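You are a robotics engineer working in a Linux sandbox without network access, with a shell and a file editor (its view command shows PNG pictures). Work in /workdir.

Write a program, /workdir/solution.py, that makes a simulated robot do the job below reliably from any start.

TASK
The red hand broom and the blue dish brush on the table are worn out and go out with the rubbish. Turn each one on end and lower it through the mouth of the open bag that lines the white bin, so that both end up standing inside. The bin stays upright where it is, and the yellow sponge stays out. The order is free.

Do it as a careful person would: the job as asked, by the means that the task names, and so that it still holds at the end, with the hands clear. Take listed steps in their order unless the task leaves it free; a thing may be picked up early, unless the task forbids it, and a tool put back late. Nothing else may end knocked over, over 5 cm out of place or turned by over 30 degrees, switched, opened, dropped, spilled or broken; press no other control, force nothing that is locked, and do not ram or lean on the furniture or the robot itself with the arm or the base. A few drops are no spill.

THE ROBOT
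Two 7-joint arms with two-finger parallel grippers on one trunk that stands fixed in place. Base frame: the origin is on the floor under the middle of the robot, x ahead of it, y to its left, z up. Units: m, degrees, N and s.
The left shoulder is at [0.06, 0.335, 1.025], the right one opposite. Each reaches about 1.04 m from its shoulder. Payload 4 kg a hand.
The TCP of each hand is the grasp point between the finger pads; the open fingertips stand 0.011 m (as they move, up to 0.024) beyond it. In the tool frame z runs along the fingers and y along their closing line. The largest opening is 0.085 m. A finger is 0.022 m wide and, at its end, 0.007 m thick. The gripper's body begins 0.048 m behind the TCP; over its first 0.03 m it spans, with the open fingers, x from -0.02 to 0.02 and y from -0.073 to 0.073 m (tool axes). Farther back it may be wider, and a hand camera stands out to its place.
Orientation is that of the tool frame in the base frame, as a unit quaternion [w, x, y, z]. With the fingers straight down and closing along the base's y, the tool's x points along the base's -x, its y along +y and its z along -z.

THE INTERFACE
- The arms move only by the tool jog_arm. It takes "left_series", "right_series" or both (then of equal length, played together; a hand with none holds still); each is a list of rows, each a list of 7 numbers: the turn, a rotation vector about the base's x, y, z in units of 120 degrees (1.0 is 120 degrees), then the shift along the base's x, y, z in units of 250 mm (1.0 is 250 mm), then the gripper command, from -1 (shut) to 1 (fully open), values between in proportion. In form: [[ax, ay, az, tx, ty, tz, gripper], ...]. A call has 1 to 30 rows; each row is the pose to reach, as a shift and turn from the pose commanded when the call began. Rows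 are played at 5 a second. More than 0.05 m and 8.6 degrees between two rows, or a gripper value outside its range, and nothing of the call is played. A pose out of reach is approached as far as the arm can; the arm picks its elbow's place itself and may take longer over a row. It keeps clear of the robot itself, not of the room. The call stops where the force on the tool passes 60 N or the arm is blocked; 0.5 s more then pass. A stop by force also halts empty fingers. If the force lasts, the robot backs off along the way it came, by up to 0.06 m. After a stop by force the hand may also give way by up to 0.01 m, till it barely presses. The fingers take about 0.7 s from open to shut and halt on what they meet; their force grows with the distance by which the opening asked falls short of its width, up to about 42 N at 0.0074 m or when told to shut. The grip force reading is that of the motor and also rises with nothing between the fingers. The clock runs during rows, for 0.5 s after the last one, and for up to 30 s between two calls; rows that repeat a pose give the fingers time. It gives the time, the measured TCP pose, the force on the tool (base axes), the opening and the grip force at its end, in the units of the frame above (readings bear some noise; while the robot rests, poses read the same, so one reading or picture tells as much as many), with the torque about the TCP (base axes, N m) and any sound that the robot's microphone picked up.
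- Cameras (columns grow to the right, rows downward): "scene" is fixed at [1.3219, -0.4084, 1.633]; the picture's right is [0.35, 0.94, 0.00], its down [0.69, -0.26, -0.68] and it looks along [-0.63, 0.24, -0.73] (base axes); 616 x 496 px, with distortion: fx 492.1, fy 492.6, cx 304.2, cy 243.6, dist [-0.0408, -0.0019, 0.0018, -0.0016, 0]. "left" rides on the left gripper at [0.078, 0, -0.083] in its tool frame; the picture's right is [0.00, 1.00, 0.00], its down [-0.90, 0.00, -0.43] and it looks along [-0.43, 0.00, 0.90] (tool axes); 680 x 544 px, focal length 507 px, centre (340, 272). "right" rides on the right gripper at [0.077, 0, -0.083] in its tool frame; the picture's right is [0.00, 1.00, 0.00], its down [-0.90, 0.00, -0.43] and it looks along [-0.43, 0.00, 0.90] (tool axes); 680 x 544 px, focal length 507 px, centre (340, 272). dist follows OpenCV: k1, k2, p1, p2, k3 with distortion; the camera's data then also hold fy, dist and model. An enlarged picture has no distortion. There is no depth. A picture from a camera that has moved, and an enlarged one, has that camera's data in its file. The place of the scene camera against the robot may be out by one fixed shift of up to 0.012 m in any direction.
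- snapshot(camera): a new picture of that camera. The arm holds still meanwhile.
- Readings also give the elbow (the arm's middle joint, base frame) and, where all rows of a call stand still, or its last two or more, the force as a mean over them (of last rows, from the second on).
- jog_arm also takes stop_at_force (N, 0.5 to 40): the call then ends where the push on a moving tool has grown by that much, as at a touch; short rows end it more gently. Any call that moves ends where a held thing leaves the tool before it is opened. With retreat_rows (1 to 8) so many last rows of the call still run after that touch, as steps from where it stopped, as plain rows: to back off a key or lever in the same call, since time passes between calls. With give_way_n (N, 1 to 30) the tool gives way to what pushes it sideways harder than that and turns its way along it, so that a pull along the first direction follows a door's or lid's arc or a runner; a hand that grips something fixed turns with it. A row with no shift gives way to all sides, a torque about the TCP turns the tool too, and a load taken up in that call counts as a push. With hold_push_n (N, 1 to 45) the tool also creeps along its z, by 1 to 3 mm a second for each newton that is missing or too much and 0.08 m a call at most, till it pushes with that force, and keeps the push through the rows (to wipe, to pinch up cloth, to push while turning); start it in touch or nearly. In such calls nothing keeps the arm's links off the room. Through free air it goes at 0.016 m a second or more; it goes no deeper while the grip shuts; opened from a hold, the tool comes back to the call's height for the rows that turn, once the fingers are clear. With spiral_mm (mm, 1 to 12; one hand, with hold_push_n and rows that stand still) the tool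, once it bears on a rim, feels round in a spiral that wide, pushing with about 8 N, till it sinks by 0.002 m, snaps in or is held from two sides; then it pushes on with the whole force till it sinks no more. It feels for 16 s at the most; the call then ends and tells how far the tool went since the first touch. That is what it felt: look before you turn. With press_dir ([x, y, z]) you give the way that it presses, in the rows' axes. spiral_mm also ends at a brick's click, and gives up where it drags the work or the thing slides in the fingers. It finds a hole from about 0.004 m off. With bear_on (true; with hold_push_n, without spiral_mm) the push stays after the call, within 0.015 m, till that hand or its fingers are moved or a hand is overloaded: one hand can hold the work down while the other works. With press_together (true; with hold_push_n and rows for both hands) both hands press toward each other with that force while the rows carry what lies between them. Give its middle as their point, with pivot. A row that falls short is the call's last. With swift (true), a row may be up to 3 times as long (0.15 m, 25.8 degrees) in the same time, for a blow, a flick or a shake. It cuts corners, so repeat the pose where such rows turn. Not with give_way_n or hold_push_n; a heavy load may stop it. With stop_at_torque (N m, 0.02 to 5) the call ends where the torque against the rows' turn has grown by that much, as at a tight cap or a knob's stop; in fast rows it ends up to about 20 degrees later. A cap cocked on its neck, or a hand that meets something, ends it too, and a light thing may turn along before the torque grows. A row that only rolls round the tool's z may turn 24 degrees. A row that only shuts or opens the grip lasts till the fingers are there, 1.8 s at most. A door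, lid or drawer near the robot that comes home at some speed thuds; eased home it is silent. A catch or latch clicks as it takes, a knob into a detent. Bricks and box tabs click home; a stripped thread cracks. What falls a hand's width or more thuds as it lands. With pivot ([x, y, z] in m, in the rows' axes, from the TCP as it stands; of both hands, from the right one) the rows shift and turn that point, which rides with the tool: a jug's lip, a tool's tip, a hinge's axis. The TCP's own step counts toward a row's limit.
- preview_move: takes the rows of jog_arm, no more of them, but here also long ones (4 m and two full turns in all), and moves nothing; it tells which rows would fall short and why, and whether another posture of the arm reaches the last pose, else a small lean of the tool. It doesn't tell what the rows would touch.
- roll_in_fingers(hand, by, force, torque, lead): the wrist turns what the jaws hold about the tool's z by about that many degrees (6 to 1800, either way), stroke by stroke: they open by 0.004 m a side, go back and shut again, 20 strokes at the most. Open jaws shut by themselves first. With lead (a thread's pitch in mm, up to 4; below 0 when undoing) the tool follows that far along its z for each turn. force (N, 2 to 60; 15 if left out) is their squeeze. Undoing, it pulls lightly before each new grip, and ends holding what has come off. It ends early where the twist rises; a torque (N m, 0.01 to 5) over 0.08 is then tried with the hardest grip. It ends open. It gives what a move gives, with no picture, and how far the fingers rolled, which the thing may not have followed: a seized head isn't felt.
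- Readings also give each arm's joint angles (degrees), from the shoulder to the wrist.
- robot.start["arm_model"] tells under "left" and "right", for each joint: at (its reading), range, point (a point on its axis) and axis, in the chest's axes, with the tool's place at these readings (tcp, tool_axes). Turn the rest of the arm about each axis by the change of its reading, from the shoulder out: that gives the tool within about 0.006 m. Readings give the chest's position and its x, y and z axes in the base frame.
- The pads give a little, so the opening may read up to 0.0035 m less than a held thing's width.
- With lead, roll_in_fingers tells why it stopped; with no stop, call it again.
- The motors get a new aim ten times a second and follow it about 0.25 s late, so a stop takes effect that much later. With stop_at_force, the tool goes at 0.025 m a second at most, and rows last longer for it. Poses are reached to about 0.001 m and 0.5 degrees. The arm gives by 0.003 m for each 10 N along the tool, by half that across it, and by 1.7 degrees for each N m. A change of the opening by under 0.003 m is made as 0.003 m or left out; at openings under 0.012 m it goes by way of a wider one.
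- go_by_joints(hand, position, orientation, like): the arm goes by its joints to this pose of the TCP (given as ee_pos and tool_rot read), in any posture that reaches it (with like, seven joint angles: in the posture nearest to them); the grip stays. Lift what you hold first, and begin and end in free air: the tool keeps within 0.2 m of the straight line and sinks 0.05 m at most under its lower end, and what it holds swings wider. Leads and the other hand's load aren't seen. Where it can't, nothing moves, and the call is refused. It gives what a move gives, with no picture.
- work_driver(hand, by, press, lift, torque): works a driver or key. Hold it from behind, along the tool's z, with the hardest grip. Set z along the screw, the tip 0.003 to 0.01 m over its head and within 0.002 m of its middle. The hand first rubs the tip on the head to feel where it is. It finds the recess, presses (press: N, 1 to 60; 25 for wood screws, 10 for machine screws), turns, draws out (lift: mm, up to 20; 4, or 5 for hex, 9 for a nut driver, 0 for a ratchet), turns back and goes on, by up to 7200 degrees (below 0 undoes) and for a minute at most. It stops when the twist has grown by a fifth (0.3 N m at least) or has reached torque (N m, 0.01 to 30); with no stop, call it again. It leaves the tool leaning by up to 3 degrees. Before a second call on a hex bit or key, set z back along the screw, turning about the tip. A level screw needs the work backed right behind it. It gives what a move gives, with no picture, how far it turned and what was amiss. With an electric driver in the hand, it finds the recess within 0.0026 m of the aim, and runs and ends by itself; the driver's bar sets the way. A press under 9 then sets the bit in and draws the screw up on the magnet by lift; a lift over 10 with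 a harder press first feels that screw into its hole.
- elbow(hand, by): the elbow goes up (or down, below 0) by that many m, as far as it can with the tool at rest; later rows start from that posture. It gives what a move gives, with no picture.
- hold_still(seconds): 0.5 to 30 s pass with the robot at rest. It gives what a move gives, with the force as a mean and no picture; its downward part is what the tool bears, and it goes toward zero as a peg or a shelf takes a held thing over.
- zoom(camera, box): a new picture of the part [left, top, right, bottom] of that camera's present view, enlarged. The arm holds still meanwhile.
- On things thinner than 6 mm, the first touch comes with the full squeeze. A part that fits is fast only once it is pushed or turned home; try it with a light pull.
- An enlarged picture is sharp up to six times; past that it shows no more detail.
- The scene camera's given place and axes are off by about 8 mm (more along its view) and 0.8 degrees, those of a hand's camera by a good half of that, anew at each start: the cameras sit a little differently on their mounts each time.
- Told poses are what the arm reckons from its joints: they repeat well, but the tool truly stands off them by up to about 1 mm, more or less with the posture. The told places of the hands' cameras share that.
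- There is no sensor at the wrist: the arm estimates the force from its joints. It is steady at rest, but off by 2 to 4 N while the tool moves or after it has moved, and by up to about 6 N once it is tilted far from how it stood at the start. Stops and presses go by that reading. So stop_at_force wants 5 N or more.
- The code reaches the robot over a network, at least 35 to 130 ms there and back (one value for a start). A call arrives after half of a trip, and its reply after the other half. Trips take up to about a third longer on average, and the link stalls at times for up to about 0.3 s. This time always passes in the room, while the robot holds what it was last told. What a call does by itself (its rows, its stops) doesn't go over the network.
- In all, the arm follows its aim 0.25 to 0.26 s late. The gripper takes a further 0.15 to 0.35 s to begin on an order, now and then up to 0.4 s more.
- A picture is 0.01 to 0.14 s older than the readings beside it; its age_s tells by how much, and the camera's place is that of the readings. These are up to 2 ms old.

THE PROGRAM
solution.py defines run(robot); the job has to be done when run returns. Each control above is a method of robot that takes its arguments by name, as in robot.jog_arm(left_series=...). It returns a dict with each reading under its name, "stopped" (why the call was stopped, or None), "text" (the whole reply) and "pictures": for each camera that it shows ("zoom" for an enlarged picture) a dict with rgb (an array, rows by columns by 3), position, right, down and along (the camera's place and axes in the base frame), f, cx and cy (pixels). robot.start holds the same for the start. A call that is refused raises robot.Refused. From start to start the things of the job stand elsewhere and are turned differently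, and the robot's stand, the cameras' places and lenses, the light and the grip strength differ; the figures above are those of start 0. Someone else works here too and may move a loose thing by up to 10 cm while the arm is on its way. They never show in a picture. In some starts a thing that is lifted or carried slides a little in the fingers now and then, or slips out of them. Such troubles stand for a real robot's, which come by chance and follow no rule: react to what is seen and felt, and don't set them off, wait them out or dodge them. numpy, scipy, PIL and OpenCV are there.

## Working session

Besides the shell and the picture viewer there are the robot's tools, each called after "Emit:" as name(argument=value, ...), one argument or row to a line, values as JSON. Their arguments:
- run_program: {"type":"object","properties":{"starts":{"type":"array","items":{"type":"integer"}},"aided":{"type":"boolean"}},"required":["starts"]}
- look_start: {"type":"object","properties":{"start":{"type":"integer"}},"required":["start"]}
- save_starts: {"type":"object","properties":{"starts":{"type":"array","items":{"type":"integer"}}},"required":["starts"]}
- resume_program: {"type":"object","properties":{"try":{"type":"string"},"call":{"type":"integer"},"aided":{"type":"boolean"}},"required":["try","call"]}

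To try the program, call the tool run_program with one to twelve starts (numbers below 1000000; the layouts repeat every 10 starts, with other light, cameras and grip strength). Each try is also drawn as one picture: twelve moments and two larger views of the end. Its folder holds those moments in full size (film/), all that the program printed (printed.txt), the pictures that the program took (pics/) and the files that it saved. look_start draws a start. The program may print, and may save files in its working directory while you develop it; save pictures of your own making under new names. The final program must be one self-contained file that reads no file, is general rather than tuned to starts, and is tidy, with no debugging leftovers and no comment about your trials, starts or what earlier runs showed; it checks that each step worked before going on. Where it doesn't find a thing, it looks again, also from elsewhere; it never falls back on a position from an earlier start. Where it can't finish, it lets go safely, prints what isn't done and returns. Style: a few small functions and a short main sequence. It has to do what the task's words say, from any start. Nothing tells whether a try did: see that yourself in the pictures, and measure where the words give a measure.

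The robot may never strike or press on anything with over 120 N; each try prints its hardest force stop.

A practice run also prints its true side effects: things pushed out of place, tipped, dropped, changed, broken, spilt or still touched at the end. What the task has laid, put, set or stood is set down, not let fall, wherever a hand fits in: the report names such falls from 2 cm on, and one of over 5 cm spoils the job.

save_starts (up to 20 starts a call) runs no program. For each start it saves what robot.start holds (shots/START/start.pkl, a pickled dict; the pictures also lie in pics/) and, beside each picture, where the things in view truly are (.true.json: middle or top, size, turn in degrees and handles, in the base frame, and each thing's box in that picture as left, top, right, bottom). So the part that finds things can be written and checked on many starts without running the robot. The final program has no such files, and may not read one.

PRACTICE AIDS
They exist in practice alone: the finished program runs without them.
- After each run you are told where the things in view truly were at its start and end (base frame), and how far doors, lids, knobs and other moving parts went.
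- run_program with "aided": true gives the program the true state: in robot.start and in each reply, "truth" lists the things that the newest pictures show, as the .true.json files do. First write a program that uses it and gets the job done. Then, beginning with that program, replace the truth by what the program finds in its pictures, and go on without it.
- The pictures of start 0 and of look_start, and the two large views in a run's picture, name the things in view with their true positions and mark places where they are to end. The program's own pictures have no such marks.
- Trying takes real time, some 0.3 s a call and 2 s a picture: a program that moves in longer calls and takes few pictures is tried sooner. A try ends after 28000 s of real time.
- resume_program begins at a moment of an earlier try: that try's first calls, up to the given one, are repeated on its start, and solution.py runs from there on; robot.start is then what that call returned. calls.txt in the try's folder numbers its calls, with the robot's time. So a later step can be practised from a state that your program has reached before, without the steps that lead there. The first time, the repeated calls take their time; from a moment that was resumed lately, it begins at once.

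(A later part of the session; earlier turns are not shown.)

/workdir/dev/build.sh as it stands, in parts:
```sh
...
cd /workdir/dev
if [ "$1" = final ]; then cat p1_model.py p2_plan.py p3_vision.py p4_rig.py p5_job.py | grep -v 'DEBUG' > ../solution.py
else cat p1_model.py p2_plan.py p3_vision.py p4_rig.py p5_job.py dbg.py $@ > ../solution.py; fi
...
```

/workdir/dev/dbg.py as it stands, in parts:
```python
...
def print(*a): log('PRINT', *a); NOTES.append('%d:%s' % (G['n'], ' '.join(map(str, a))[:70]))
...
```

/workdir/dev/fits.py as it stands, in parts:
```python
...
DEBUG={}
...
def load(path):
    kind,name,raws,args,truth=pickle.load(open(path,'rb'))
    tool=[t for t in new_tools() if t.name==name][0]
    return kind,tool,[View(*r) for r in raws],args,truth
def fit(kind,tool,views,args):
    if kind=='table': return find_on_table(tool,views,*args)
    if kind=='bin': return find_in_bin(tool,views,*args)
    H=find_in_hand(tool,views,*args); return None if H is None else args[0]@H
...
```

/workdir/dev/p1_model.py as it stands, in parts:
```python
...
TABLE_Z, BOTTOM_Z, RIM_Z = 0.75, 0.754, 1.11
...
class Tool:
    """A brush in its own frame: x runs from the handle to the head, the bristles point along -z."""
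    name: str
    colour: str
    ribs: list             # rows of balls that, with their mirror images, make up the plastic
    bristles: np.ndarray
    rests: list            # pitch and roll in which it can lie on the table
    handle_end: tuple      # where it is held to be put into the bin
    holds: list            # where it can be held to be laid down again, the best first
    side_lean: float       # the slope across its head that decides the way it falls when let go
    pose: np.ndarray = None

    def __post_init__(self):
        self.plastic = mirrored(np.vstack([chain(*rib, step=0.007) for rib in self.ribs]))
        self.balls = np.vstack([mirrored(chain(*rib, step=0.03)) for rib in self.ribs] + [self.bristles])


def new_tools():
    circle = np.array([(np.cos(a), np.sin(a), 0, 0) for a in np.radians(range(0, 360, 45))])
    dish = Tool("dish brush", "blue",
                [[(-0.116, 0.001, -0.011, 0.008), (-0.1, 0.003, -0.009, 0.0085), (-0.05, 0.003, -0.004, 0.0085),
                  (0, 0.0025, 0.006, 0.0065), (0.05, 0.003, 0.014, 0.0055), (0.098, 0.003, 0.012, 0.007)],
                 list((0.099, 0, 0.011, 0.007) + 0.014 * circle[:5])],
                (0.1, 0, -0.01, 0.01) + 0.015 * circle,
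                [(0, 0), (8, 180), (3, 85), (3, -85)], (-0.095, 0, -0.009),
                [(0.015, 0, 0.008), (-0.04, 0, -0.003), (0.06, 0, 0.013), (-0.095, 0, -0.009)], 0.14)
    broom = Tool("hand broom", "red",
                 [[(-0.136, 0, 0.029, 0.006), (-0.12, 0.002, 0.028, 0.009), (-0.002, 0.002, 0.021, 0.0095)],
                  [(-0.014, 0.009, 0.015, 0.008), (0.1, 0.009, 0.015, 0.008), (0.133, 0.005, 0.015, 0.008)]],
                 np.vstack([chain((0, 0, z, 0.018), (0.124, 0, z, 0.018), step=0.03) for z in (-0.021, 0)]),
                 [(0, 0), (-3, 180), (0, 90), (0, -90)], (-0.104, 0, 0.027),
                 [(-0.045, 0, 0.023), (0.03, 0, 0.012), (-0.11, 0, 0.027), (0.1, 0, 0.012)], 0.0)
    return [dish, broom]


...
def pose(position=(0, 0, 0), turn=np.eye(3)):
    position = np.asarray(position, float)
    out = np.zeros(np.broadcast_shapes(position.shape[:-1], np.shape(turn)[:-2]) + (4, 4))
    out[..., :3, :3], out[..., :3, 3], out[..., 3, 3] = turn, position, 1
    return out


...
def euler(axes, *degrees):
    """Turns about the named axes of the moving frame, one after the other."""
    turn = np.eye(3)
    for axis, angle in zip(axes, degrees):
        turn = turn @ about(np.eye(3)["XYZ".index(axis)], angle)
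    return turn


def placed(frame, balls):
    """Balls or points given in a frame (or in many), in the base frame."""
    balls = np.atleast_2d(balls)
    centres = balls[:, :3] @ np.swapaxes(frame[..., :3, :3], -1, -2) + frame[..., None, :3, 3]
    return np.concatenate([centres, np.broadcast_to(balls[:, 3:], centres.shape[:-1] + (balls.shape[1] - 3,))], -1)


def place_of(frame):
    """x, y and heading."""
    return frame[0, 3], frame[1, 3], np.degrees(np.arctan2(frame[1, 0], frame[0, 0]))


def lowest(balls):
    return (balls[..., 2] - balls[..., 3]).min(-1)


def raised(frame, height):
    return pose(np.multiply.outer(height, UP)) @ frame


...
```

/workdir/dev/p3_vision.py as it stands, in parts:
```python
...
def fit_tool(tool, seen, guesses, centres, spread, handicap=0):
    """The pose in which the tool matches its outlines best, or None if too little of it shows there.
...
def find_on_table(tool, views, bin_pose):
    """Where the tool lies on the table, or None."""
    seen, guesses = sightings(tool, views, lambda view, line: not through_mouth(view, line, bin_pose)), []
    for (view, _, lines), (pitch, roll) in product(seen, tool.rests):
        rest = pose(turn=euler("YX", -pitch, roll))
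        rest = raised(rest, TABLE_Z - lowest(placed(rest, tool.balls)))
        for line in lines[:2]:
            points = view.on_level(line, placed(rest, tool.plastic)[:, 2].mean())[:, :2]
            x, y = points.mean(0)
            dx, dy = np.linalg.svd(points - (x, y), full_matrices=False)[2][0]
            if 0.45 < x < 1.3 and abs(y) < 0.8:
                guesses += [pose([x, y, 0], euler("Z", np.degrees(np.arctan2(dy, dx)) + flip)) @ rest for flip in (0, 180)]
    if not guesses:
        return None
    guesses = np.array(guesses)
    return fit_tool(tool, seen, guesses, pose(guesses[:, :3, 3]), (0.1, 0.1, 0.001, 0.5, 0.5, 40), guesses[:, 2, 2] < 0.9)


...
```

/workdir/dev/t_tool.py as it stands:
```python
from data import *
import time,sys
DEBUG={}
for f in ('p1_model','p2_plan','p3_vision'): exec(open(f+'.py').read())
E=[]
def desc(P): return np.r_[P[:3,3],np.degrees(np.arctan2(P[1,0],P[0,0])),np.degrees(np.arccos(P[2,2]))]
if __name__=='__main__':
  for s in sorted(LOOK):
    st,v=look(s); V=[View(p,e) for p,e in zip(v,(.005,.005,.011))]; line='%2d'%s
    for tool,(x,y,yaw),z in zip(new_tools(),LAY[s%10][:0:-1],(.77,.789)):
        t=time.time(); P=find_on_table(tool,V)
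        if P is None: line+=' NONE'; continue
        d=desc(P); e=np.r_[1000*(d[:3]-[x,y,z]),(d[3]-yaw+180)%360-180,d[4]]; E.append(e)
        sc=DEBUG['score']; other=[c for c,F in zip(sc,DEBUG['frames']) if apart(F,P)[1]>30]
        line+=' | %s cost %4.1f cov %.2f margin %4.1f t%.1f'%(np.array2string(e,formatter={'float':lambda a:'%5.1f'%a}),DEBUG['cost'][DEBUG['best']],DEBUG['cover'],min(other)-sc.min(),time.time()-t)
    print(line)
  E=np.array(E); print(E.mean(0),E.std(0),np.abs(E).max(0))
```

View /workdir/start0/pics/000_scene.png

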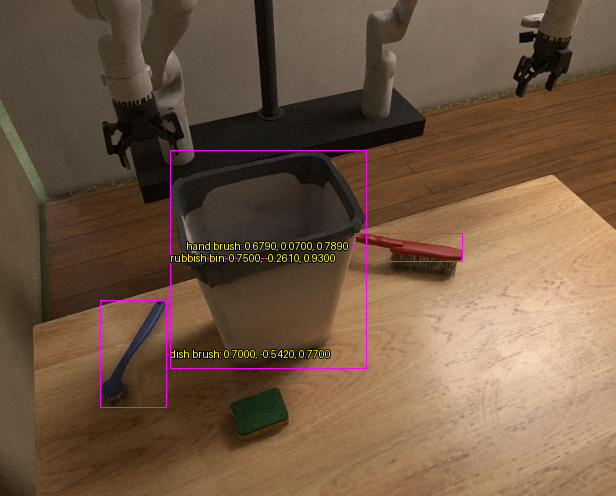

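```bash
cd /workdir/dev; python3 -c "import mujoco" 2>&1 | tail -1; time python3 t_ins.py | grep -v '^   hand'; grep -h DROP ../runs/028_*/log.txt | cut -c13-140
```

```text
L0 dish  left  drop 54 cost 0.256 gaps  6  7 cont 945 corner [-1. -1.] foot [ 49. -32.] lean  5 side  -5 fwd   2 off -34 hand   38 final 45 step  4
L0 dish  right drop  0 cost 0.042 gaps 15 14 cont 945 corner [ 1. -1.] foot [55. 18.] lean 11 side  -8 fwd   8 off -13 hand   39 final 28 step  3
L1 dish  left  drop  2 cost 0.060 gaps 12 29 cont 945 corner [-1. -1.] foot [-27.   4.] lean 10 side   7 fwd   6 off  50 hand   -6 final 30 step  3
L1 dish  right drop  2 cost 0.060 gaps 12 30 cont 945 corner [ 1. -1.] foot [28.  4.] lean 10 side  -7 fwd   6 off -49 hand    7 final 30 step  3
L2 dish  left  drop  0 cost 0.041 gaps 15 14 cont 945 corner [ 1. -1.] foot [55. 19.] lean 11 side  -8 fwd   8 off -12 hand   41 final 28 step  4
L2 dish  right drop  0 cost 0.047 gaps 16 14 cont 945 corner [1. 1.] foot [ 56. -19.] lean  9 side   8 fwd   5 off  30 hand  -36 final 28 step  3
L3 dish  left  drop  0 cost 0.041 gaps 15 14 cont 945 corner [-1.  1.] foot [-55. -19.] lean 11 side  -8 fwd   8 off -12 hand   41 final 28 step  4
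L3 dish  right drop  0 cost 0.041 gaps 15 14 cont 945 corner [-1. -1.] foot [-55.  18.] lean 11 side   8 fwd   8 off  13 hand  -40 final 28 step  4
L4 dish  left  drop  0 cost 0.041 gaps 15 14 cont 945 corner [-1. -1.] foot [-55.  18.] lean 11 side   8 fwd   8 off  13 hand  -40 final 28 step  4
L4 dish  right drop  0 cost 0.042 gaps 15 14 cont 945 corner [ 1. -1.] foot [55. 18.] lean 11 side  -8 fwd   8 off -13 hand   39 final 28 step  3
L5 dish  left  drop  0 cost 0.041 gaps 15 14 cont 945 corner [-1.  1.] foot [-55. -19.] lean 11 side  -8 fwd   8 off -13 hand   41 final 28 step  4
L5 dish  right drop  0 cost 0.041 gaps 15 14 cont 945 corner [-1. -1.] foot [-55.  19.] lean 11 side   8 fwd   8 off  13 hand  -40 final 28 step  4
L6 dish  left  drop  0 cost 0.041 gaps 15 14 cont 945 corner [-1. -1.] foot [-55.  18.] lean 11 side   8 fwd   8 off  13 hand  -39 final 28 step  3
L6 dish  right drop  0 cost 0.041 gaps 15 14 cont 945 corner [ 1. -1.] foot [55. 18.] lean 11 side  -8 fwd   8 off -13 hand   39 final 28 step  3
L8 dish  left  drop  0 cost 0.041 gaps 15 14 cont 945 corner [ 1. -1.] foot [55. 19.] lean 11 side  -8 fwd   8 off -13 hand   41 final 28 step  4
L8 dish  right drop  0 cost 0.041 gaps 15 14 cont 945 corner [1. 1.] foot [ 55. -19.] lean 11 side   8 fwd   8 off  13 hand  -41 final 28 step  4
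L9 dish  left  drop  0 cost 0.041 gaps 15 14 cont 945 corner [-1.  1.] foot [-55. -19.] lean 11 side  -8 fwd   8 off -13 hand   40 final 28 step  4
L9 dish  right drop  0 cost 0.041 gaps 15 14 cont 945 corner [-1. -1.] foot [-55.  19.] lean 11 side   8 fwd   8 off  13 hand  -40 final 28 step  4
DROP dish brush | 0.881 -0.34 1.243 | -0.32 0.33 0.78 | 0.420 | [[0.713, -0.469, 0.762]]
DROP dish brush | 0.731 -0.272 1.001 | 0.13 -0.83 0.35 | 0.208 | [[0.776, -0.427, 0.762]]
DROP dish brush | 0.742 -0.457 0.91 | -0.1 0.88 0.18 | 0.127 | [[0.747, -0.349, 0.763]]
DROP dish brush | 0.801 -0.438 1.03 | -0.31 0.76 0.39 | 0.228 | [[0.848, -0.274, 0.766]]
DROP dish brush | 0.809 0.353 1.213 | -0.58 0.86 0.15 | 0.418 | [[0.878, -0.264, 0.763]]
DROP dish brush | 0.742 0.392 1.184 | -0.26 1.01 0.01 | 0.409 | [[0.878, -0.264, 0.763]]
DROP dish brush | 0.758 -0.326 1.079 | -0.01 0.68 0.61 | 0.262 | [[0.763, -0.111, 0.762]]
DROP dish brush | 0.665 0.313 0.922 | 0.21 0.81 0.63 | 0.077 | [[0.82, 0.087, 0.802]]
DROP dish brush | 0.881 -0.279 1.258 | -0.36 0.06 0.83 | 0.433 | [[0.816, -0.442, 0.767]]
DROP dish brush | 0.786 0.43 0.893 | -0.91 -0.51 0.11 | 0.095 | [[0.845, -0.455, 0.762]]
DROP dish brush | 0.814 0.414 0.907 | -0.86 -0.55 0.24 | 0.109 | [[0.845, -0.455, 0.762]]
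DROP dish brush | 0.917 -0.303 1.1 | -0.47 -0.39 0.67 | 0.279 | [[0.752, -0.351, 0.763]]
DROP dish brush | 0.761 -0.303 1.025 | 0.01 -0.34 0.84 | 0.200 | [[1.009, -0.331, 0.783]]
DROP dish brush | 0.645 0.248 1.235 | 0.28 0.35 0.95 | 0.370 | [[1.011, -0.325, 0.783]]
DROP dish brush | 0.755 -0.001 1.231 | -0.12 -0.1 0.89 | 0.400 | [[0.729, -0.001, 0.817]]
DROP dish brush | 0.801 0.263 1.235 | -0.06 0.37 0.98 | 0.370 | [[0.729, -0.001, 0.817]]
DROP dish brush | 0.701 0.263 1.217 | 0.15 0.27 1.0 | 0.349 | [[0.728, -0.004, 0.817]]
real	0m23.681s
user	0m20.668s
sys	0m2.542s
```

```bash
cd /workdir; cat start0/pics/000_scene.json | head -c 1500; ls shots 2>/dev/null | head -3; python3 - <<'E'
import json,glob
f=sorted(glob.glob('/workdir/shots/*/pics/*scene*.true.json'))[:1]
for p in f: print(open(p).read()[:1500])
E
grep -h -A1 "release at" runs/0[12]*/log.txt | grep -v '^--' | grep dish | cut -c1-200 | tail -40
```

```text
{"position": [1.3219, -0.4084, 1.633], "right": [0.3533, 0.9355, 0.0], "down": [0.6873, -0.2596, -0.6784], "along": [-0.6347, 0.2397, -0.7347], "f": 492.1, "cx": 304.2, "cy": 243.6, "fy": 492.6, "dist": [-0.0408, -0.0019, 0.0018, -0.0016, 0], "model": "radial", "age_s": 0.111}0
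1
10
{"time_s": 0.0, "things": [{"name": "hand brush", "centre": [0.679, 0.07, 0.789], "size": [0.284, 0.036, 0.078], "yaw": 58.0, "tilt": 0, "foot_top_z": [0.75, 0.828], "handles": [[0.633, -0.002, 0.813]], "box": [355, 233, 462, 261]}, {"name": "dish brush", "centre": [0.7, -0.542, 0.77], "size": [0.25, 0.05, 0.039], "yaw": -34.0, "tilt": 0, "foot_top_z": [0.75, 0.789], "handles": [[0.646, -0.506, 0.763]], "box": [100, 300, 166, 407]}, {"name": "rubbish bin", "centre": [0.75, -0.261, 0.93], "size": [0.27, 0.2, 0.36], "yaw": 88.0, "tilt": 0, "foot_top_z": [0.75, 1.11], "box": [170, 150, 366, 368]}]}
[ 42  83.1] release at [ 0.79  -0.196  0.984] F [0.0, 2.0, 0.4] {'dish': ([0.781, -0.203, 0.879], -144.0, 81, [[0.793, -0.193, 0.943]])}
[ 45  85.6] released {'dish': ([0.795, -0.187, 0.877], -137.0, 71, [[0.814, -0.168, 0.936]])}
[ 51  93.4] release at [0.853 0.043 0.987] F [0.2, -2.9, 0.8] {'dish': ([0.847, 0.035, 0.88], -131.0, 81, [[0.857, 0.048, 0.943]])}
[ 54  95.3] released {'dish': ([0.865, 0.062, 0.873], -126.0, 66, [[0.884, 0.089, 0.93]])}
[101 177.7] release at [ 0.854 -0.063  1.002] F [-0.7, -0.6, 0.2] {'hand': ([0.857, -0.064, 0.894], 123.0, 80, [[0.85, -0.057, 0.982]]), 'dish': ([0.865, 0.062, 0.873], -126.0, 66, [[0.884, 0.089, 0.9
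[104 179.5] released {'hand': ([0.856, -0.059, 0.894], 129.0, 82, [[0.849, -0.05, 0.981]]), 'dish': ([0.865, 0.062, 0.873], -126.0, 66, [[0.884, 0.089, 0.93]])}
[ 87 146.2] release at [0.865 0.092 0.979] F [2.3, 0.0, 1.7] {'dish': ([0.864, 0.083, 0.879], -127.0, 84, [[0.874, 0.093, 0.943]])}
[ 90 147.9] released {'dish': ([0.852, 0.1, 0.876], -66.0, 97, [[0.852, 0.102, 0.942]])}
[159 262.2] release at [0.841 0.041 1.007] F [-1.4, -0.2, -1.1] {'hand': ([0.835, 0.04, 0.895], 150.0, 77, [[0.833, 0.046, 0.983]]), 'dish': ([0.815, 0.11, 0.81], -32.0, 106, [[0.76, 0.136, 0.836]])}
[162 264.1] released {'hand': ([0.824, 0.045, 0.894], 146.0, 82, [[0.817, 0.054, 0.982]]), 'dish': ([0.815, 0.11, 0.81], -32.0, 106, [[0.76, 0.136, 0.836]])}
[ 43  83.5] release at [0.652 0.076 0.983] F [-0.5, -0.2, -0.9] {'dish': ([0.647, 0.061, 0.879], -107.0, 78, [[0.652, 0.081, 0.941]])}
[ 46  85.4] released {'dish': ([0.667, 0.081, 0.873], -110.0, 77, [[0.671, 0.11, 0.931]])}
[113 193.9] release at [ 0.71  -0.043  0.999] F [-2.3, -0.6, 1.6] {'hand': ([0.71, -0.043, 0.895], 152.0, 79, [[0.703, -0.039, 0.983]]), 'dish': ([0.667, 0.081, 0.873], -110.0, 77, [[0.671, 0.109, 0.9
[116 195.8] released {'hand': ([0.703, -0.039, 0.894], 152.0, 82, [[0.692, -0.034, 0.981]]), 'dish': ([0.667, 0.081, 0.873], -110.0, 77, [[0.671, 0.109, 0.931]])}
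[ 92 144.9] release at [ 0.806 -0.05   0.981] F [0.4, 2.5, -1.6] {'dish': ([0.797, -0.06, 0.879], -141.0, 80, [[0.812, -0.049, 0.942]])}
[ 95 146.7] released {'dish': ([0.811, -0.042, 0.875], -136.0, 70, [[0.833, -0.023, 0.934]])}
[164 260.4] release at [ 0.778 -0.112  1.002] F [1.5, 1.1, -4.3] {'hand': ([0.752, -0.101, 0.899], 169.0, 98, [[0.783, -0.121, 0.979]]), 'dish': ([0.811, -0.042, 0.875], -136.0, 70, [[0.833, -0.023, 0
[167 262.2] released {'hand': ([0.753, -0.117, 0.898], 149.0, 103, [[0.787, -0.143, 0.975]]), 'dish': ([0.811, -0.042, 0.875], -136.0, 70, [[0.833, -0.023, 0.934]])}
[ 70 110.9] release at [0.861 0.028 0.986] F [-1.2, -1.0, 2.8] {'dish': ([0.858, 0.019, 0.88], -124.0, 82, [[0.866, 0.032, 0.943]])}
[ 73 112.5] released {'dish': ([0.85, 0.057, 0.872], -99.0, 75, [[0.86, 0.087, 0.93]])}
[151 237.8] release at [ 0.857 -0.055  1.004] F [0.7, -0.3, -3.1] {'hand': ([0.852, -0.058, 0.895], 154.0, 78, [[0.851, -0.051, 0.983]]), 'dish': ([0.85, 0.057, 0.872], -99.0, 75, [[0.86, 0.087, 0.93]
[154 239.4] released {'hand': ([0.841, -0.056, 0.894], 142.0, 81, [[0.835, -0.046, 0.982]]), 'dish': ([0.85, 0.057, 0.872], -99.0, 75, [[0.86, 0.087, 0.93]])}
[231 334.5] release at [0.849 0.021 0.975] F [-0.5, -1.6, -0.3] {'dish': ([0.861, 0.021, 0.872], -60.0, 104, [[0.857, 0.029, 0.937]])}
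[234 336.9] released {'dish': ([0.824, 0.002, 0.797], -59.0, 162, [[0.794, 0.057, 0.817]])}
[282 430.7] release at [ 0.846 -0.047  1.001] F [-0.2, -1.7, -1.8] {'hand': ([0.833, -0.064, 0.895], -177.0, 82, [[0.838, -0.044, 0.98]]), 'dish': ([0.824, 0.002, 0.797], -59.0, 162, [[0.794, 0.057, 0
[285 433.3] released {'hand': ([0.842, -0.064, 0.893], -179.0, 79, [[0.852, -0.045, 0.978]]), 'dish': ([0.824, 0.002, 0.797], -59.0, 162, [[0.794, 0.057, 0.817]])}
[127 196.1] release at [0.871 0.095 0.97 ] F [-0.5, 0.6, 1.0] {'dish': ([0.872, 0.106, 0.871], 151.0, 106, [[0.881, 0.1, 0.935]])}
[130 198.0] released {'dish': ([0.82, 0.087, 0.802], 146.0, 97, [[0.868, 0.046, 0.818]])}
```

```bash
cd /workdir/dev; cat > sim.py <<'E'
from fits import *
import mujoco
def geoms(name,bristle_density):
    cap=lambda a,b,r:'<geom type="capsule" fromto="%g %g %g %g %g %g" size="%g" density="900"/>'%(*a,*b,r)
    if name=='dish':
        k=[(-.116,0,-.011),(-.05,0,-.004),(0,0,.006),(.05,0,.014),(.09,0,.012)]
        return ''.join(cap(a,b,r) for a,b,r in zip(k,k[1:],(.0095,.009,.007,.007)))+'<geom type="cylinder" pos=".1 0 .012" size=".022 .0072" density="900"/><geom type="cylinder" pos=".1 0 -.0075" size=".025 .012" density="%g"/>'%bristle_density
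    return cap((-.131,0,.028),(-.01,0,.021),.0105)+'<geom type="box" pos=".06 0 .015" size=".081 .017 .008" density="900"/><geom type="box" pos=".062 0 -.016" size=".078 .018 .023" density="%g"/>'%bristle_density
def world(name,B=None,mu=.6,bd=250,solref='0.02 1',extra='',roll=.0001,dim=3):
    walls=''
    if B is not None:
        a=np.degrees(np.arctan(.028/.356)); w=''
        for h,l,rot in ((.117,.096,0),(.117,.096,180),(.082,.131,90),(.082,.131,270)):
            w+='<body euler="0 0 %d"><geom type="box" pos="%g 0 .18" euler="0 %g 0" size=".004 %g .18"/></body>'%(rot,h+.004,a,l)
        for sx,sy in product((1,-1),repeat=2):
            w+='<body pos="%g %g 0" euler="0 0 %g"><geom type="box" pos=".004 0 .18" euler="0 %g 0" size=".004 .018 .18"/></body>'%(sx*(.117-.011),sy*(.082-.011),np.degrees(np.arctan2(sy,sx)),a*1.41)
        walls='<body pos="%g %g .75" euler="0 0 %g"><geom type="box" pos="0 0 -.006" size=".105 .07 .01"/>%s</body>'%(*place_of(B),w)
    x='<mujoco><option timestep=".002" cone="elliptic" impratio="5"/><default><geom friction="%g .005 %g" solref="%s" condim="%d"/></default><worldbody><geom type="plane" pos="0 0 .75" size="3 3 .1"/>%s%s<body><freejoint/>%s</body></worldbody></mujoco>'%(mu,roll,solref,dim,walls,extra,geoms(name,bd))
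    m=mujoco.MjModel.from_xml_string(x); return m,mujoco.MjData(m)
def drop(md,P,v=np.zeros(6),T=3):
    m,d=md; mujoco.mj_resetData(m,d); d.qpos[:3]=P[:3,3]; d.qpos[3:]=np.roll(Rotation.from_matrix(P[:3,:3]).as_quat(),1); d.qvel[:]=v
    mujoco.mj_step(m,d,int(T/.002)); return pose(d.qpos[:3].copy(),Rotation.from_quat(np.roll(d.qpos[3:],-1)).as_matrix())
if __name__=='__main__':
  R=np.random.default_rng(0)
  for name in('dish','broom'):
   for bd in (100,300,900):
    for sr in('0.02 1','0.004 1'):
      md=world(name,bd=bd,solref=sr); E=np.array([drop(md,pose([0,0,.75+.35],Rotation.random(rng=R).as_matrix())) for _ in range(40)])
      t=np.degrees(np.arccos(E[:,2,2])); u,c=np.unique((t/6).round()*6,return_counts=True)
      print(name,bd,sr,'com',md[0].body_ipos[-1],'scatter %.3f'%np.sqrt((E[:,:2,3]**2).mean()),[(int(a),int(b),round(float(E[np.abs(t-a)<=3,2,3].mean()),3)) for a,b in zip(u,c)])
E
time python3 sim.py
```

```text
dish 100 0.02 1 com [0.015 0.    0.003] scatter 0.042 [(0, 10, 0.77), (156, 30, 0.764)]
dish 100 0.004 1 com [0.015 0.    0.003] scatter 0.057 [(0, 3, 0.77), (162, 37, 0.765)]
dish 300 0.02 1 com [0.024 0.    0.002] scatter 0.037 [(0, 6, 0.77), (102, 5, 0.767), (162, 29, 0.764)]
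dish 300 0.004 1 com [0.024 0.    0.002] scatter 0.050 [(0, 5, 0.77), (102, 1, 0.767), (162, 34, 0.765)]
dish 900 0.02 1 com [ 0.043  0.    -0.   ] scatter 0.050 [(0, 5, 0.77), (102, 17, 0.767), (162, 18, 0.764)]
dish 900 0.004 1 com [ 0.043  0.    -0.   ] scatter 0.050 [(0, 9, 0.77), (102, 12, 0.767), (162, 19, 0.765)]
broom 100 0.02 1 com [0.023 0.    0.012] scatter 0.051 [(0, 4, 0.789), (96, 18, 0.768), (126, 2, 0.777), (174, 16, 0.781)]
broom 100 0.004 1 com [0.023 0.    0.012] scatter 0.085 [(0, 3, 0.789), (96, 27, 0.768), (174, 10, 0.781)]
broom 300 0.02 1 com [0.033 0.    0.005] scatter 0.047 [(0, 7, 0.789), (90, 28, 0.772), (174, 5, 0.781)]
broom 300 0.004 1 com [0.033 0.    0.005] scatter 0.074 [(0, 1, 0.789), (90, 36, 0.771), (174, 3, 0.781)]
broom 900 0.02 1 com [ 0.046  0.    -0.004] scatter 0.039 [(0, 8, 0.789), (90, 29, 0.772), (174, 3, 0.781)]
broom 900 0.004 1 com [ 0.046  0.    -0.004] scatter 0.062 [(0, 3, 0.789), (90, 35, 0.768), (174, 2, 0.781)]
real	0m5.620s
user	0m5.331s
sys	0m0.141s
```

```bash
cd /workdir/dev; cat > s_rel.py <<'E'
from sim import *
R=np.random.default_rng(1); B=pose()
dish=new_tools()[0]
W=[world('dish',B,mu=mu,bd=bd,solref=sr) for mu in(.4,.7,1.) for bd in(200,600) for sr in('0.02 1','0.006 1')]
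cyl=np.array([(.1+.025*np.cos(a),.025*np.sin(a),z,0) for a in np.linspace(0,6.28,30) for z in(-.0195,.0045)]+[(.1+.022*np.cos(a),.022*np.sin(a),.019,0) for a in np.linspace(0,6.28,30)])
def stand(foot,dirn,lean,roll):
    T=euler('ZYX',dirn,90+lean,roll); P=pose([*foot,0],T)@pose([-.125,0,0]); return raised(P,.7545-lowest(placed(P,cyl)))
if __name__=='__main__':
  for foot,dirn in (((.055,.019),45),((.028,.004),45),((.028,.004),0),((0,0),90),((0,0),0),((0,-.02),90),((0,.02),90),((.03,0),90),((.05,-.02),70),((.05,-.035),90),((.07,-.035),90),((.06,.035),45)):
    row=[]
    for lean in(0,5,8,11,14,18):
        ok=[]
        for k in range(72):
            E=drop(W[k%12],stand(foot,dirn+R.normal()*12,lean,R.uniform(0,360)),T=4); ok.append(E[2,3]>.845)
        row.append(np.mean(ok))
    print(foot,dirn,np.round(row,2))
E
time python3 s_rel.py
```

```text
(0.055, 0.019) 45 [1.   1.   1.   1.   1.   0.97]
(0.028, 0.004) 45 [1. 1. 1. 1. 1. 1.]
(0.028, 0.004) 0 [1. 1. 1. 1. 1. 1.]
(0, 0) 90 [1. 1. 1. 1. 1. 1.]
(0, 0) 0 [1. 1. 1. 1. 1. 1.]
(0, -0.02) 90 [1.   1.   1.   1.   1.   0.99]
(0, 0.02) 90 [1.   1.   1.   1.   1.   0.94]
(0.03, 0) 90 [1. 1. 1. 1. 1. 1.]
(0.05, -0.02) 70 [0.96 1.   1.   1.   1.   1.  ]
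(0.05, -0.035) 90 [0.99 0.99 1.   1.   1.   1.  ]
(0.07, -0.035) 90 [0.94 0.93 0.9  0.92 0.96 1.  ]
(0.06, 0.035) 45 [1.   0.99 0.99 1.   0.92 0.85]
real	3m40.086s
user	3m37.813s
sys	0m0.072s
```

```bash
cd /workdir/dev; cat > s_rel2.py <<'E'
from s_rel import *
for mu in (.12,.2,.3):
  W=[world('dish',B,mu=mu,bd=bd,solref=sr) for bd in(200,600) for sr in('0.02 1','0.006 1')]
  for foot,dirn in (((.055,.019),45),((.028,.004),45),((0,0),90),((.05,.04),-62),((.04,-.01),150)):
    row=[]
    for lean in(0,8,11,14):
        ok=[]
        for k in range(24):
            E=drop(W[k%4],stand(foot,dirn+R.normal()*12,lean,R.uniform(0,360)),T=3); ok.append(E[2,3]>.845)
        row.append(np.mean(ok))
    print(mu,foot,dirn,np.round(row,2))
E
time python3 s_rel2.py
```

```text
0.12 (0.055, 0.019) 45 [0.54 0.88 0.75 0.96]
0.12 (0.028, 0.004) 45 [0.04 0.17 0.12 0.38]
0.12 (0, 0) 90 [0.   0.   0.08 0.33]
0.12 (0.05, 0.04) -62 [0.46 0.54 0.58 0.92]
0.12 (0.04, -0.01) 150 [0.12 0.12 0.08 0.  ]
0.2 (0.055, 0.019) 45 [0.46 0.83 0.96 1.  ]
0.2 (0.028, 0.004) 45 [0.62 1.   1.   1.  ]
0.2 (0, 0) 90 [0.54 0.92 0.92 0.75]
0.2 (0.05, 0.04) -62 [0.71 0.83 0.88 0.88]
0.2 (0.04, -0.01) 150 [0.5  0.38 0.25 0.12]
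0.3 (0.055, 0.019) 45 [0.92 0.96 1.   1.  ]
0.3 (0.028, 0.004) 45 [0.92 1.   1.   1.  ]
0.3 (0, 0) 90 [1. 1. 1. 1.]
0.3 (0.05, 0.04) -62 [0.88 1.   1.   1.  ]
0.3 (0.04, -0.01) 150 [0.96 0.88 1.   0.88]
real	0m55.657s
user	0m54.878s
sys	0m0.127s
```

```bash
cd /workdir/dev; cat > s_rel3.py <<'E'
from s_rel import *
W=[world('dish',B,mu=mu,bd=bd,solref=sr) for mu in(.15,.2) for bd in(200,600) for sr in('0.02 1','0.006 1')]
def score(foot,dirn,lean,n=40):
    return np.mean([drop(W[k%8],stand(np.add(foot,R.normal(size=2)*.004).clip(-1,(.077,.042)),dirn+R.normal()*12,lean+R.normal()*1.5,R.uniform(0,360)),T=2.5)[2,3]>.845 for k in range(n)])
J=[((.055,.019),45),((.065,.03),45),((.055,.019),10),((.055,.019),80),((.028,.004),0),((.028,.004),45),((.028,.004),90),((.04,.02),45),((.04,.02),90),((0,.02),90),((.07,0),0),((.07,0),70)]
for foot,dirn in J[int(sys.argv[1])::2]: print(foot,dirn,[round(float(score(foot,dirn,l)),2) for l in(8,11,14,17)],flush=True)
E
python3 s_rel3.py 0 > /tmp/a & python3 s_rel3.py 1 > /tmp/b; wait; cat /tmp/a /tmp/b
```

```text
(0.055, 0.019) 45 [0.82, 0.95, 0.93, 0.93]
(0.055, 0.019) 10 [0.93, 0.93, 0.78, 0.47]
(0.028, 0.004) 0 [0.8, 0.95, 0.88, 0.82]
(0.028, 0.004) 90 [0.62, 0.68, 0.65, 0.4]
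(0.04, 0.02) 90 [0.6, 0.68, 0.62, 0.45]
(0.07, 0) 0 [0.8, 0.55, 0.33, 0.15]
(0.065, 0.03) 45 [0.82, 0.78, 0.8, 0.6]
(0.055, 0.019) 80 [0.57, 0.8, 0.6, 0.57]
(0.028, 0.004) 45 [0.75, 0.85, 0.85, 0.85]
(0.04, 0.02) 45 [0.85, 0.9, 0.95, 0.85]
(0, 0.02) 90 [0.62, 0.62, 0.57, 0.47]
(0.07, 0) 70 [0.8, 0.78, 0.88, 0.88]
```

```bash
cd /workdir/dev; python3 - <<'E'
import re
s=open('p1_model.py').read()
s=s.replace('''    rests: list            # pitch and roll in which it can lie on the table
''','''    rolls: tuple           # how it can be rolled when it lies on the table
''').replace('''    side_lean: float       # the slope across its head that decides the way it falls when let go
''','''    lean: float            # how much it has to slope when let go, to settle the way it should
''').replace('''+ [self.bristles])

''','''+ [self.bristles])

    def rest(self, roll):
        """The pose in which it lies on the table with that roll, heading along x."""
        poses = pose(turn=euler("YX", np.arange(-15, 15), roll))
        heights = TABLE_Z - lowest(placed(poses, self.balls))
        return raised(poses[heights.argmin()], heights.min())

''').replace('[(0, 0), (8, 180), (3, 85), (3, -85)]','(0, 100, -100, 150, -150)').replace('[(0, 0), (-3, 180), (0, 90), (0, -90)]','(0, 90, -90, 180)').replace('-0.009)], 0.14)','-0.009)], 0.23)').replace('0.012)], 0.0)','0.012)], 0.17)')
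open('p1_model.py','w').write(s)
s=open('p3_vision.py').read()
s=s.replace('''    for (view, _, lines), (pitch, roll) in product(seen, tool.rests):
        rest = pose(turn=euler("YX", -pitch, roll))
        rest = raised(rest, TABLE_Z - lowest(placed(rest, tool.balls)))
''','''    for (view, _, lines), rest in product(seen, map(tool.rest, tool.rolls)):
''').replace('''    return fit_tool(tool, seen, guesses, pose(guesses[:, :3, 3]), (0.1, 0.1, 0.001, 0.5, 0.5, 40), guesses[:, 2, 2] < 0.9)''','''    centres = pose(guesses[:, :3, 3], euler("Z", np.array([place_of(guess)[2] for guess in guesses])))
    return fit_tool(tool, seen, guesses, centres, (0.1, 0.1, 0.001, 5, 0.5, 40), guesses[:, 2, 2] < 0.9)''')
open('p3_vision.py','w').write(s)
E
cat > t_all.py <<'E'
from fits import *
from multiprocessing import Pool
pat=sys.argv[1]; kind0=sys.argv[2]; only=sys.argv[3:]
def one(p):
    kind,name,raws,args,t=pickle.load(open(p,'rb'))
    if not t or len(raws)>3: return
    if 'rolled' in only and not(t['tilt']>20 and .755<t['centre'][2]<.8): return
    if 'up' in only and t['tilt']>20: return
    if 'dish' in only and name[0]!='d' or 'hand' in only and name[0]!='h': return
    kind,tool,views,args,t=load(p); t0=time.time(); P=fit(kind,tool,views,args); name=p[14:-4].replace('start','s').replace('fit_','').replace('_'+kind0,'')+' '+tool.name[:4]
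    if P is None: return None,name+' NONE cov %.2f %s %s'%(DEBUG.get('cover',-1),t['centre'],t['tilt']),0,0
    e=1000*(P[:3,3]-t['centre']); b=DEBUG['best']; other=[c for c,F in zip(DEBUG['score'],DEBUG['frames']) if F[:3,0]@P[:3,0]<.8] or [99]
    h=1000*(placed(P,(-.065,0,-.006) if tool.name[0]=='d' else (-.086,0,.024))[0]-t['handles'][0])
    return h,name+' err %s h %s tilt %3.0f/%3.0f at %s cost %2.0f cov %.2f marg %4.1f'%(e.round().astype(int),h.round().astype(int),np.degrees(np.arccos(P[2,2])),t['tilt'],np.round(t['centre'],2),DEBUG['cost'][b],DEBUG['cover'],min(other)-DEBUG['score'][b]),DEBUG['cover'],time.time()-t0
if __name__=='__main__':
    R=[r for r in Pool(2).map(one,sorted(glob.glob('/workdir/runs/%s/fit_*_%s.pkl'%(pat,kind0)))) if r]
    for h,s,c,_ in R:
        if h is None or np.abs(h).max()>14 or 'v' in only: print(s)
    E=np.array([r[0] for r in R if r[0] is not None]); print(len(R),'rms',np.sqrt((E**2).mean(0)),'median',np.median(np.linalg.norm(E,axis=1)),'cover pct',np.percentile([r[2] for r in R if r[0] is not None],[0,5,20]),'t %.1f'%np.mean([r[3] for r in R]))
E
export OMP_NUM_THREADS=1 OPENBLAS_NUM_THREADS=1; time python3 t_all.py '02[38]_*' table rolled
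```

```text
023_s8/13 dish err [-19   8   2] h [-18   7   5] tilt 149/164 at [ 0.64 -0.14  0.76] cost 30 cov 0.97 marg  4.5
028_s1/18 dish err [  0 -15   2] h [  2 -15   1] tilt 150/142 at [ 0.78 -0.43  0.76] cost  3 cov 0.78 marg  5.0
028_s13/24 hand err [  8 -16   1] h [  8 -15   0] tilt 177/177 at [0.68 0.57 0.78] cost 12 cov 0.75 marg  5.7
028_s4/14 dish err [ 7 34  2] h [10 32  1] tilt 149/142 at [ 0.84 -0.46  0.76] cost  6 cov 0.62 marg  1.6
028_s4/26 hand err [91 17 13] h [86 31 -7] tilt 177/ 90 at [0.73 0.36 0.77] cost 18 cov 0.60 marg  2.0
028_s4/27 hand err [15  8  0] h [15  6 -5] tilt  91/ 90 at [0.73 0.36 0.77] cost 17 cov 0.77 marg  2.1
028_s4/32 hand err [55 38  1] h [55 34  0] tilt 177/177 at [0.78 0.34 0.78] cost 22 cov 0.62 marg  0.9
028_s4/41 dish err [25 73  2] h [29 70  1] tilt 149/142 at [ 0.84 -0.46  0.76] cost  7 cov 0.61 marg  1.1
028_s5/32 hand err [-7 32  1] h [-10  32   0] tilt 177/177 at [0.64 0.49 0.78] cost  5 cov 0.60 marg  0.9
028_s5/35 hand err [-7 32  1] h [-11  32   0] tilt 177/177 at [0.64 0.49 0.78] cost  5 cov 0.57 marg  2.6
028_s5/39 hand err [ 9 30  1] h [ 9 31  0] tilt 177/177 at [0.7  0.42 0.78] cost 10 cov 0.60 marg  2.9
028_s6/30 hand err [-26 103  13] h [  3 -70  -7] tilt 177/ 90 at [0.66 0.35 0.77] cost  7 cov 0.57 marg  1.2
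028_s6/31 hand err [-27  98  13] h [  0 -74  -7] tilt 177/ 90 at [0.66 0.35 0.77] cost  6 cov 0.55 marg  1.1
028_s6/35 hand err [10 -2  8] h [ 6  5 28] tilt  15/177 at [0.66 0.4  0.78] cost 11 cov 0.61 marg  0.3
028_s6/41 hand err [-14  19   1] h [-12  21   0] tilt 177/177 at [0.74 0.36 0.78] cost  6 cov 0.56 marg  6.3
028_s6/42 hand err [-8 19  1] h [-11  19   0] tilt 177/177 at [0.74 0.36 0.78] cost  6 cov 0.57 marg  3.4
86 rms [12.727 16.993  4.164] median 6.784670705131186 cover pct [0.477 0.557 0.614] t 0.3
real	0m18.444s
user	0m24.443s
sys	0m4.263s
```

```bash
cd /workdir/dev; python3 fits.py 028_start4/fit_41 028_start6/fit_30 028_start5/fit_39 >/dev/null; python3 -c "
import cv2; m=cv2.imread('/tmp/m.png'); cv2.imwrite('/tmp/m.png',cv2.resize(m,None,fx=.8,fy=.8,interpolation=cv2.INTER_AREA))"
```

```text
(no output)
```

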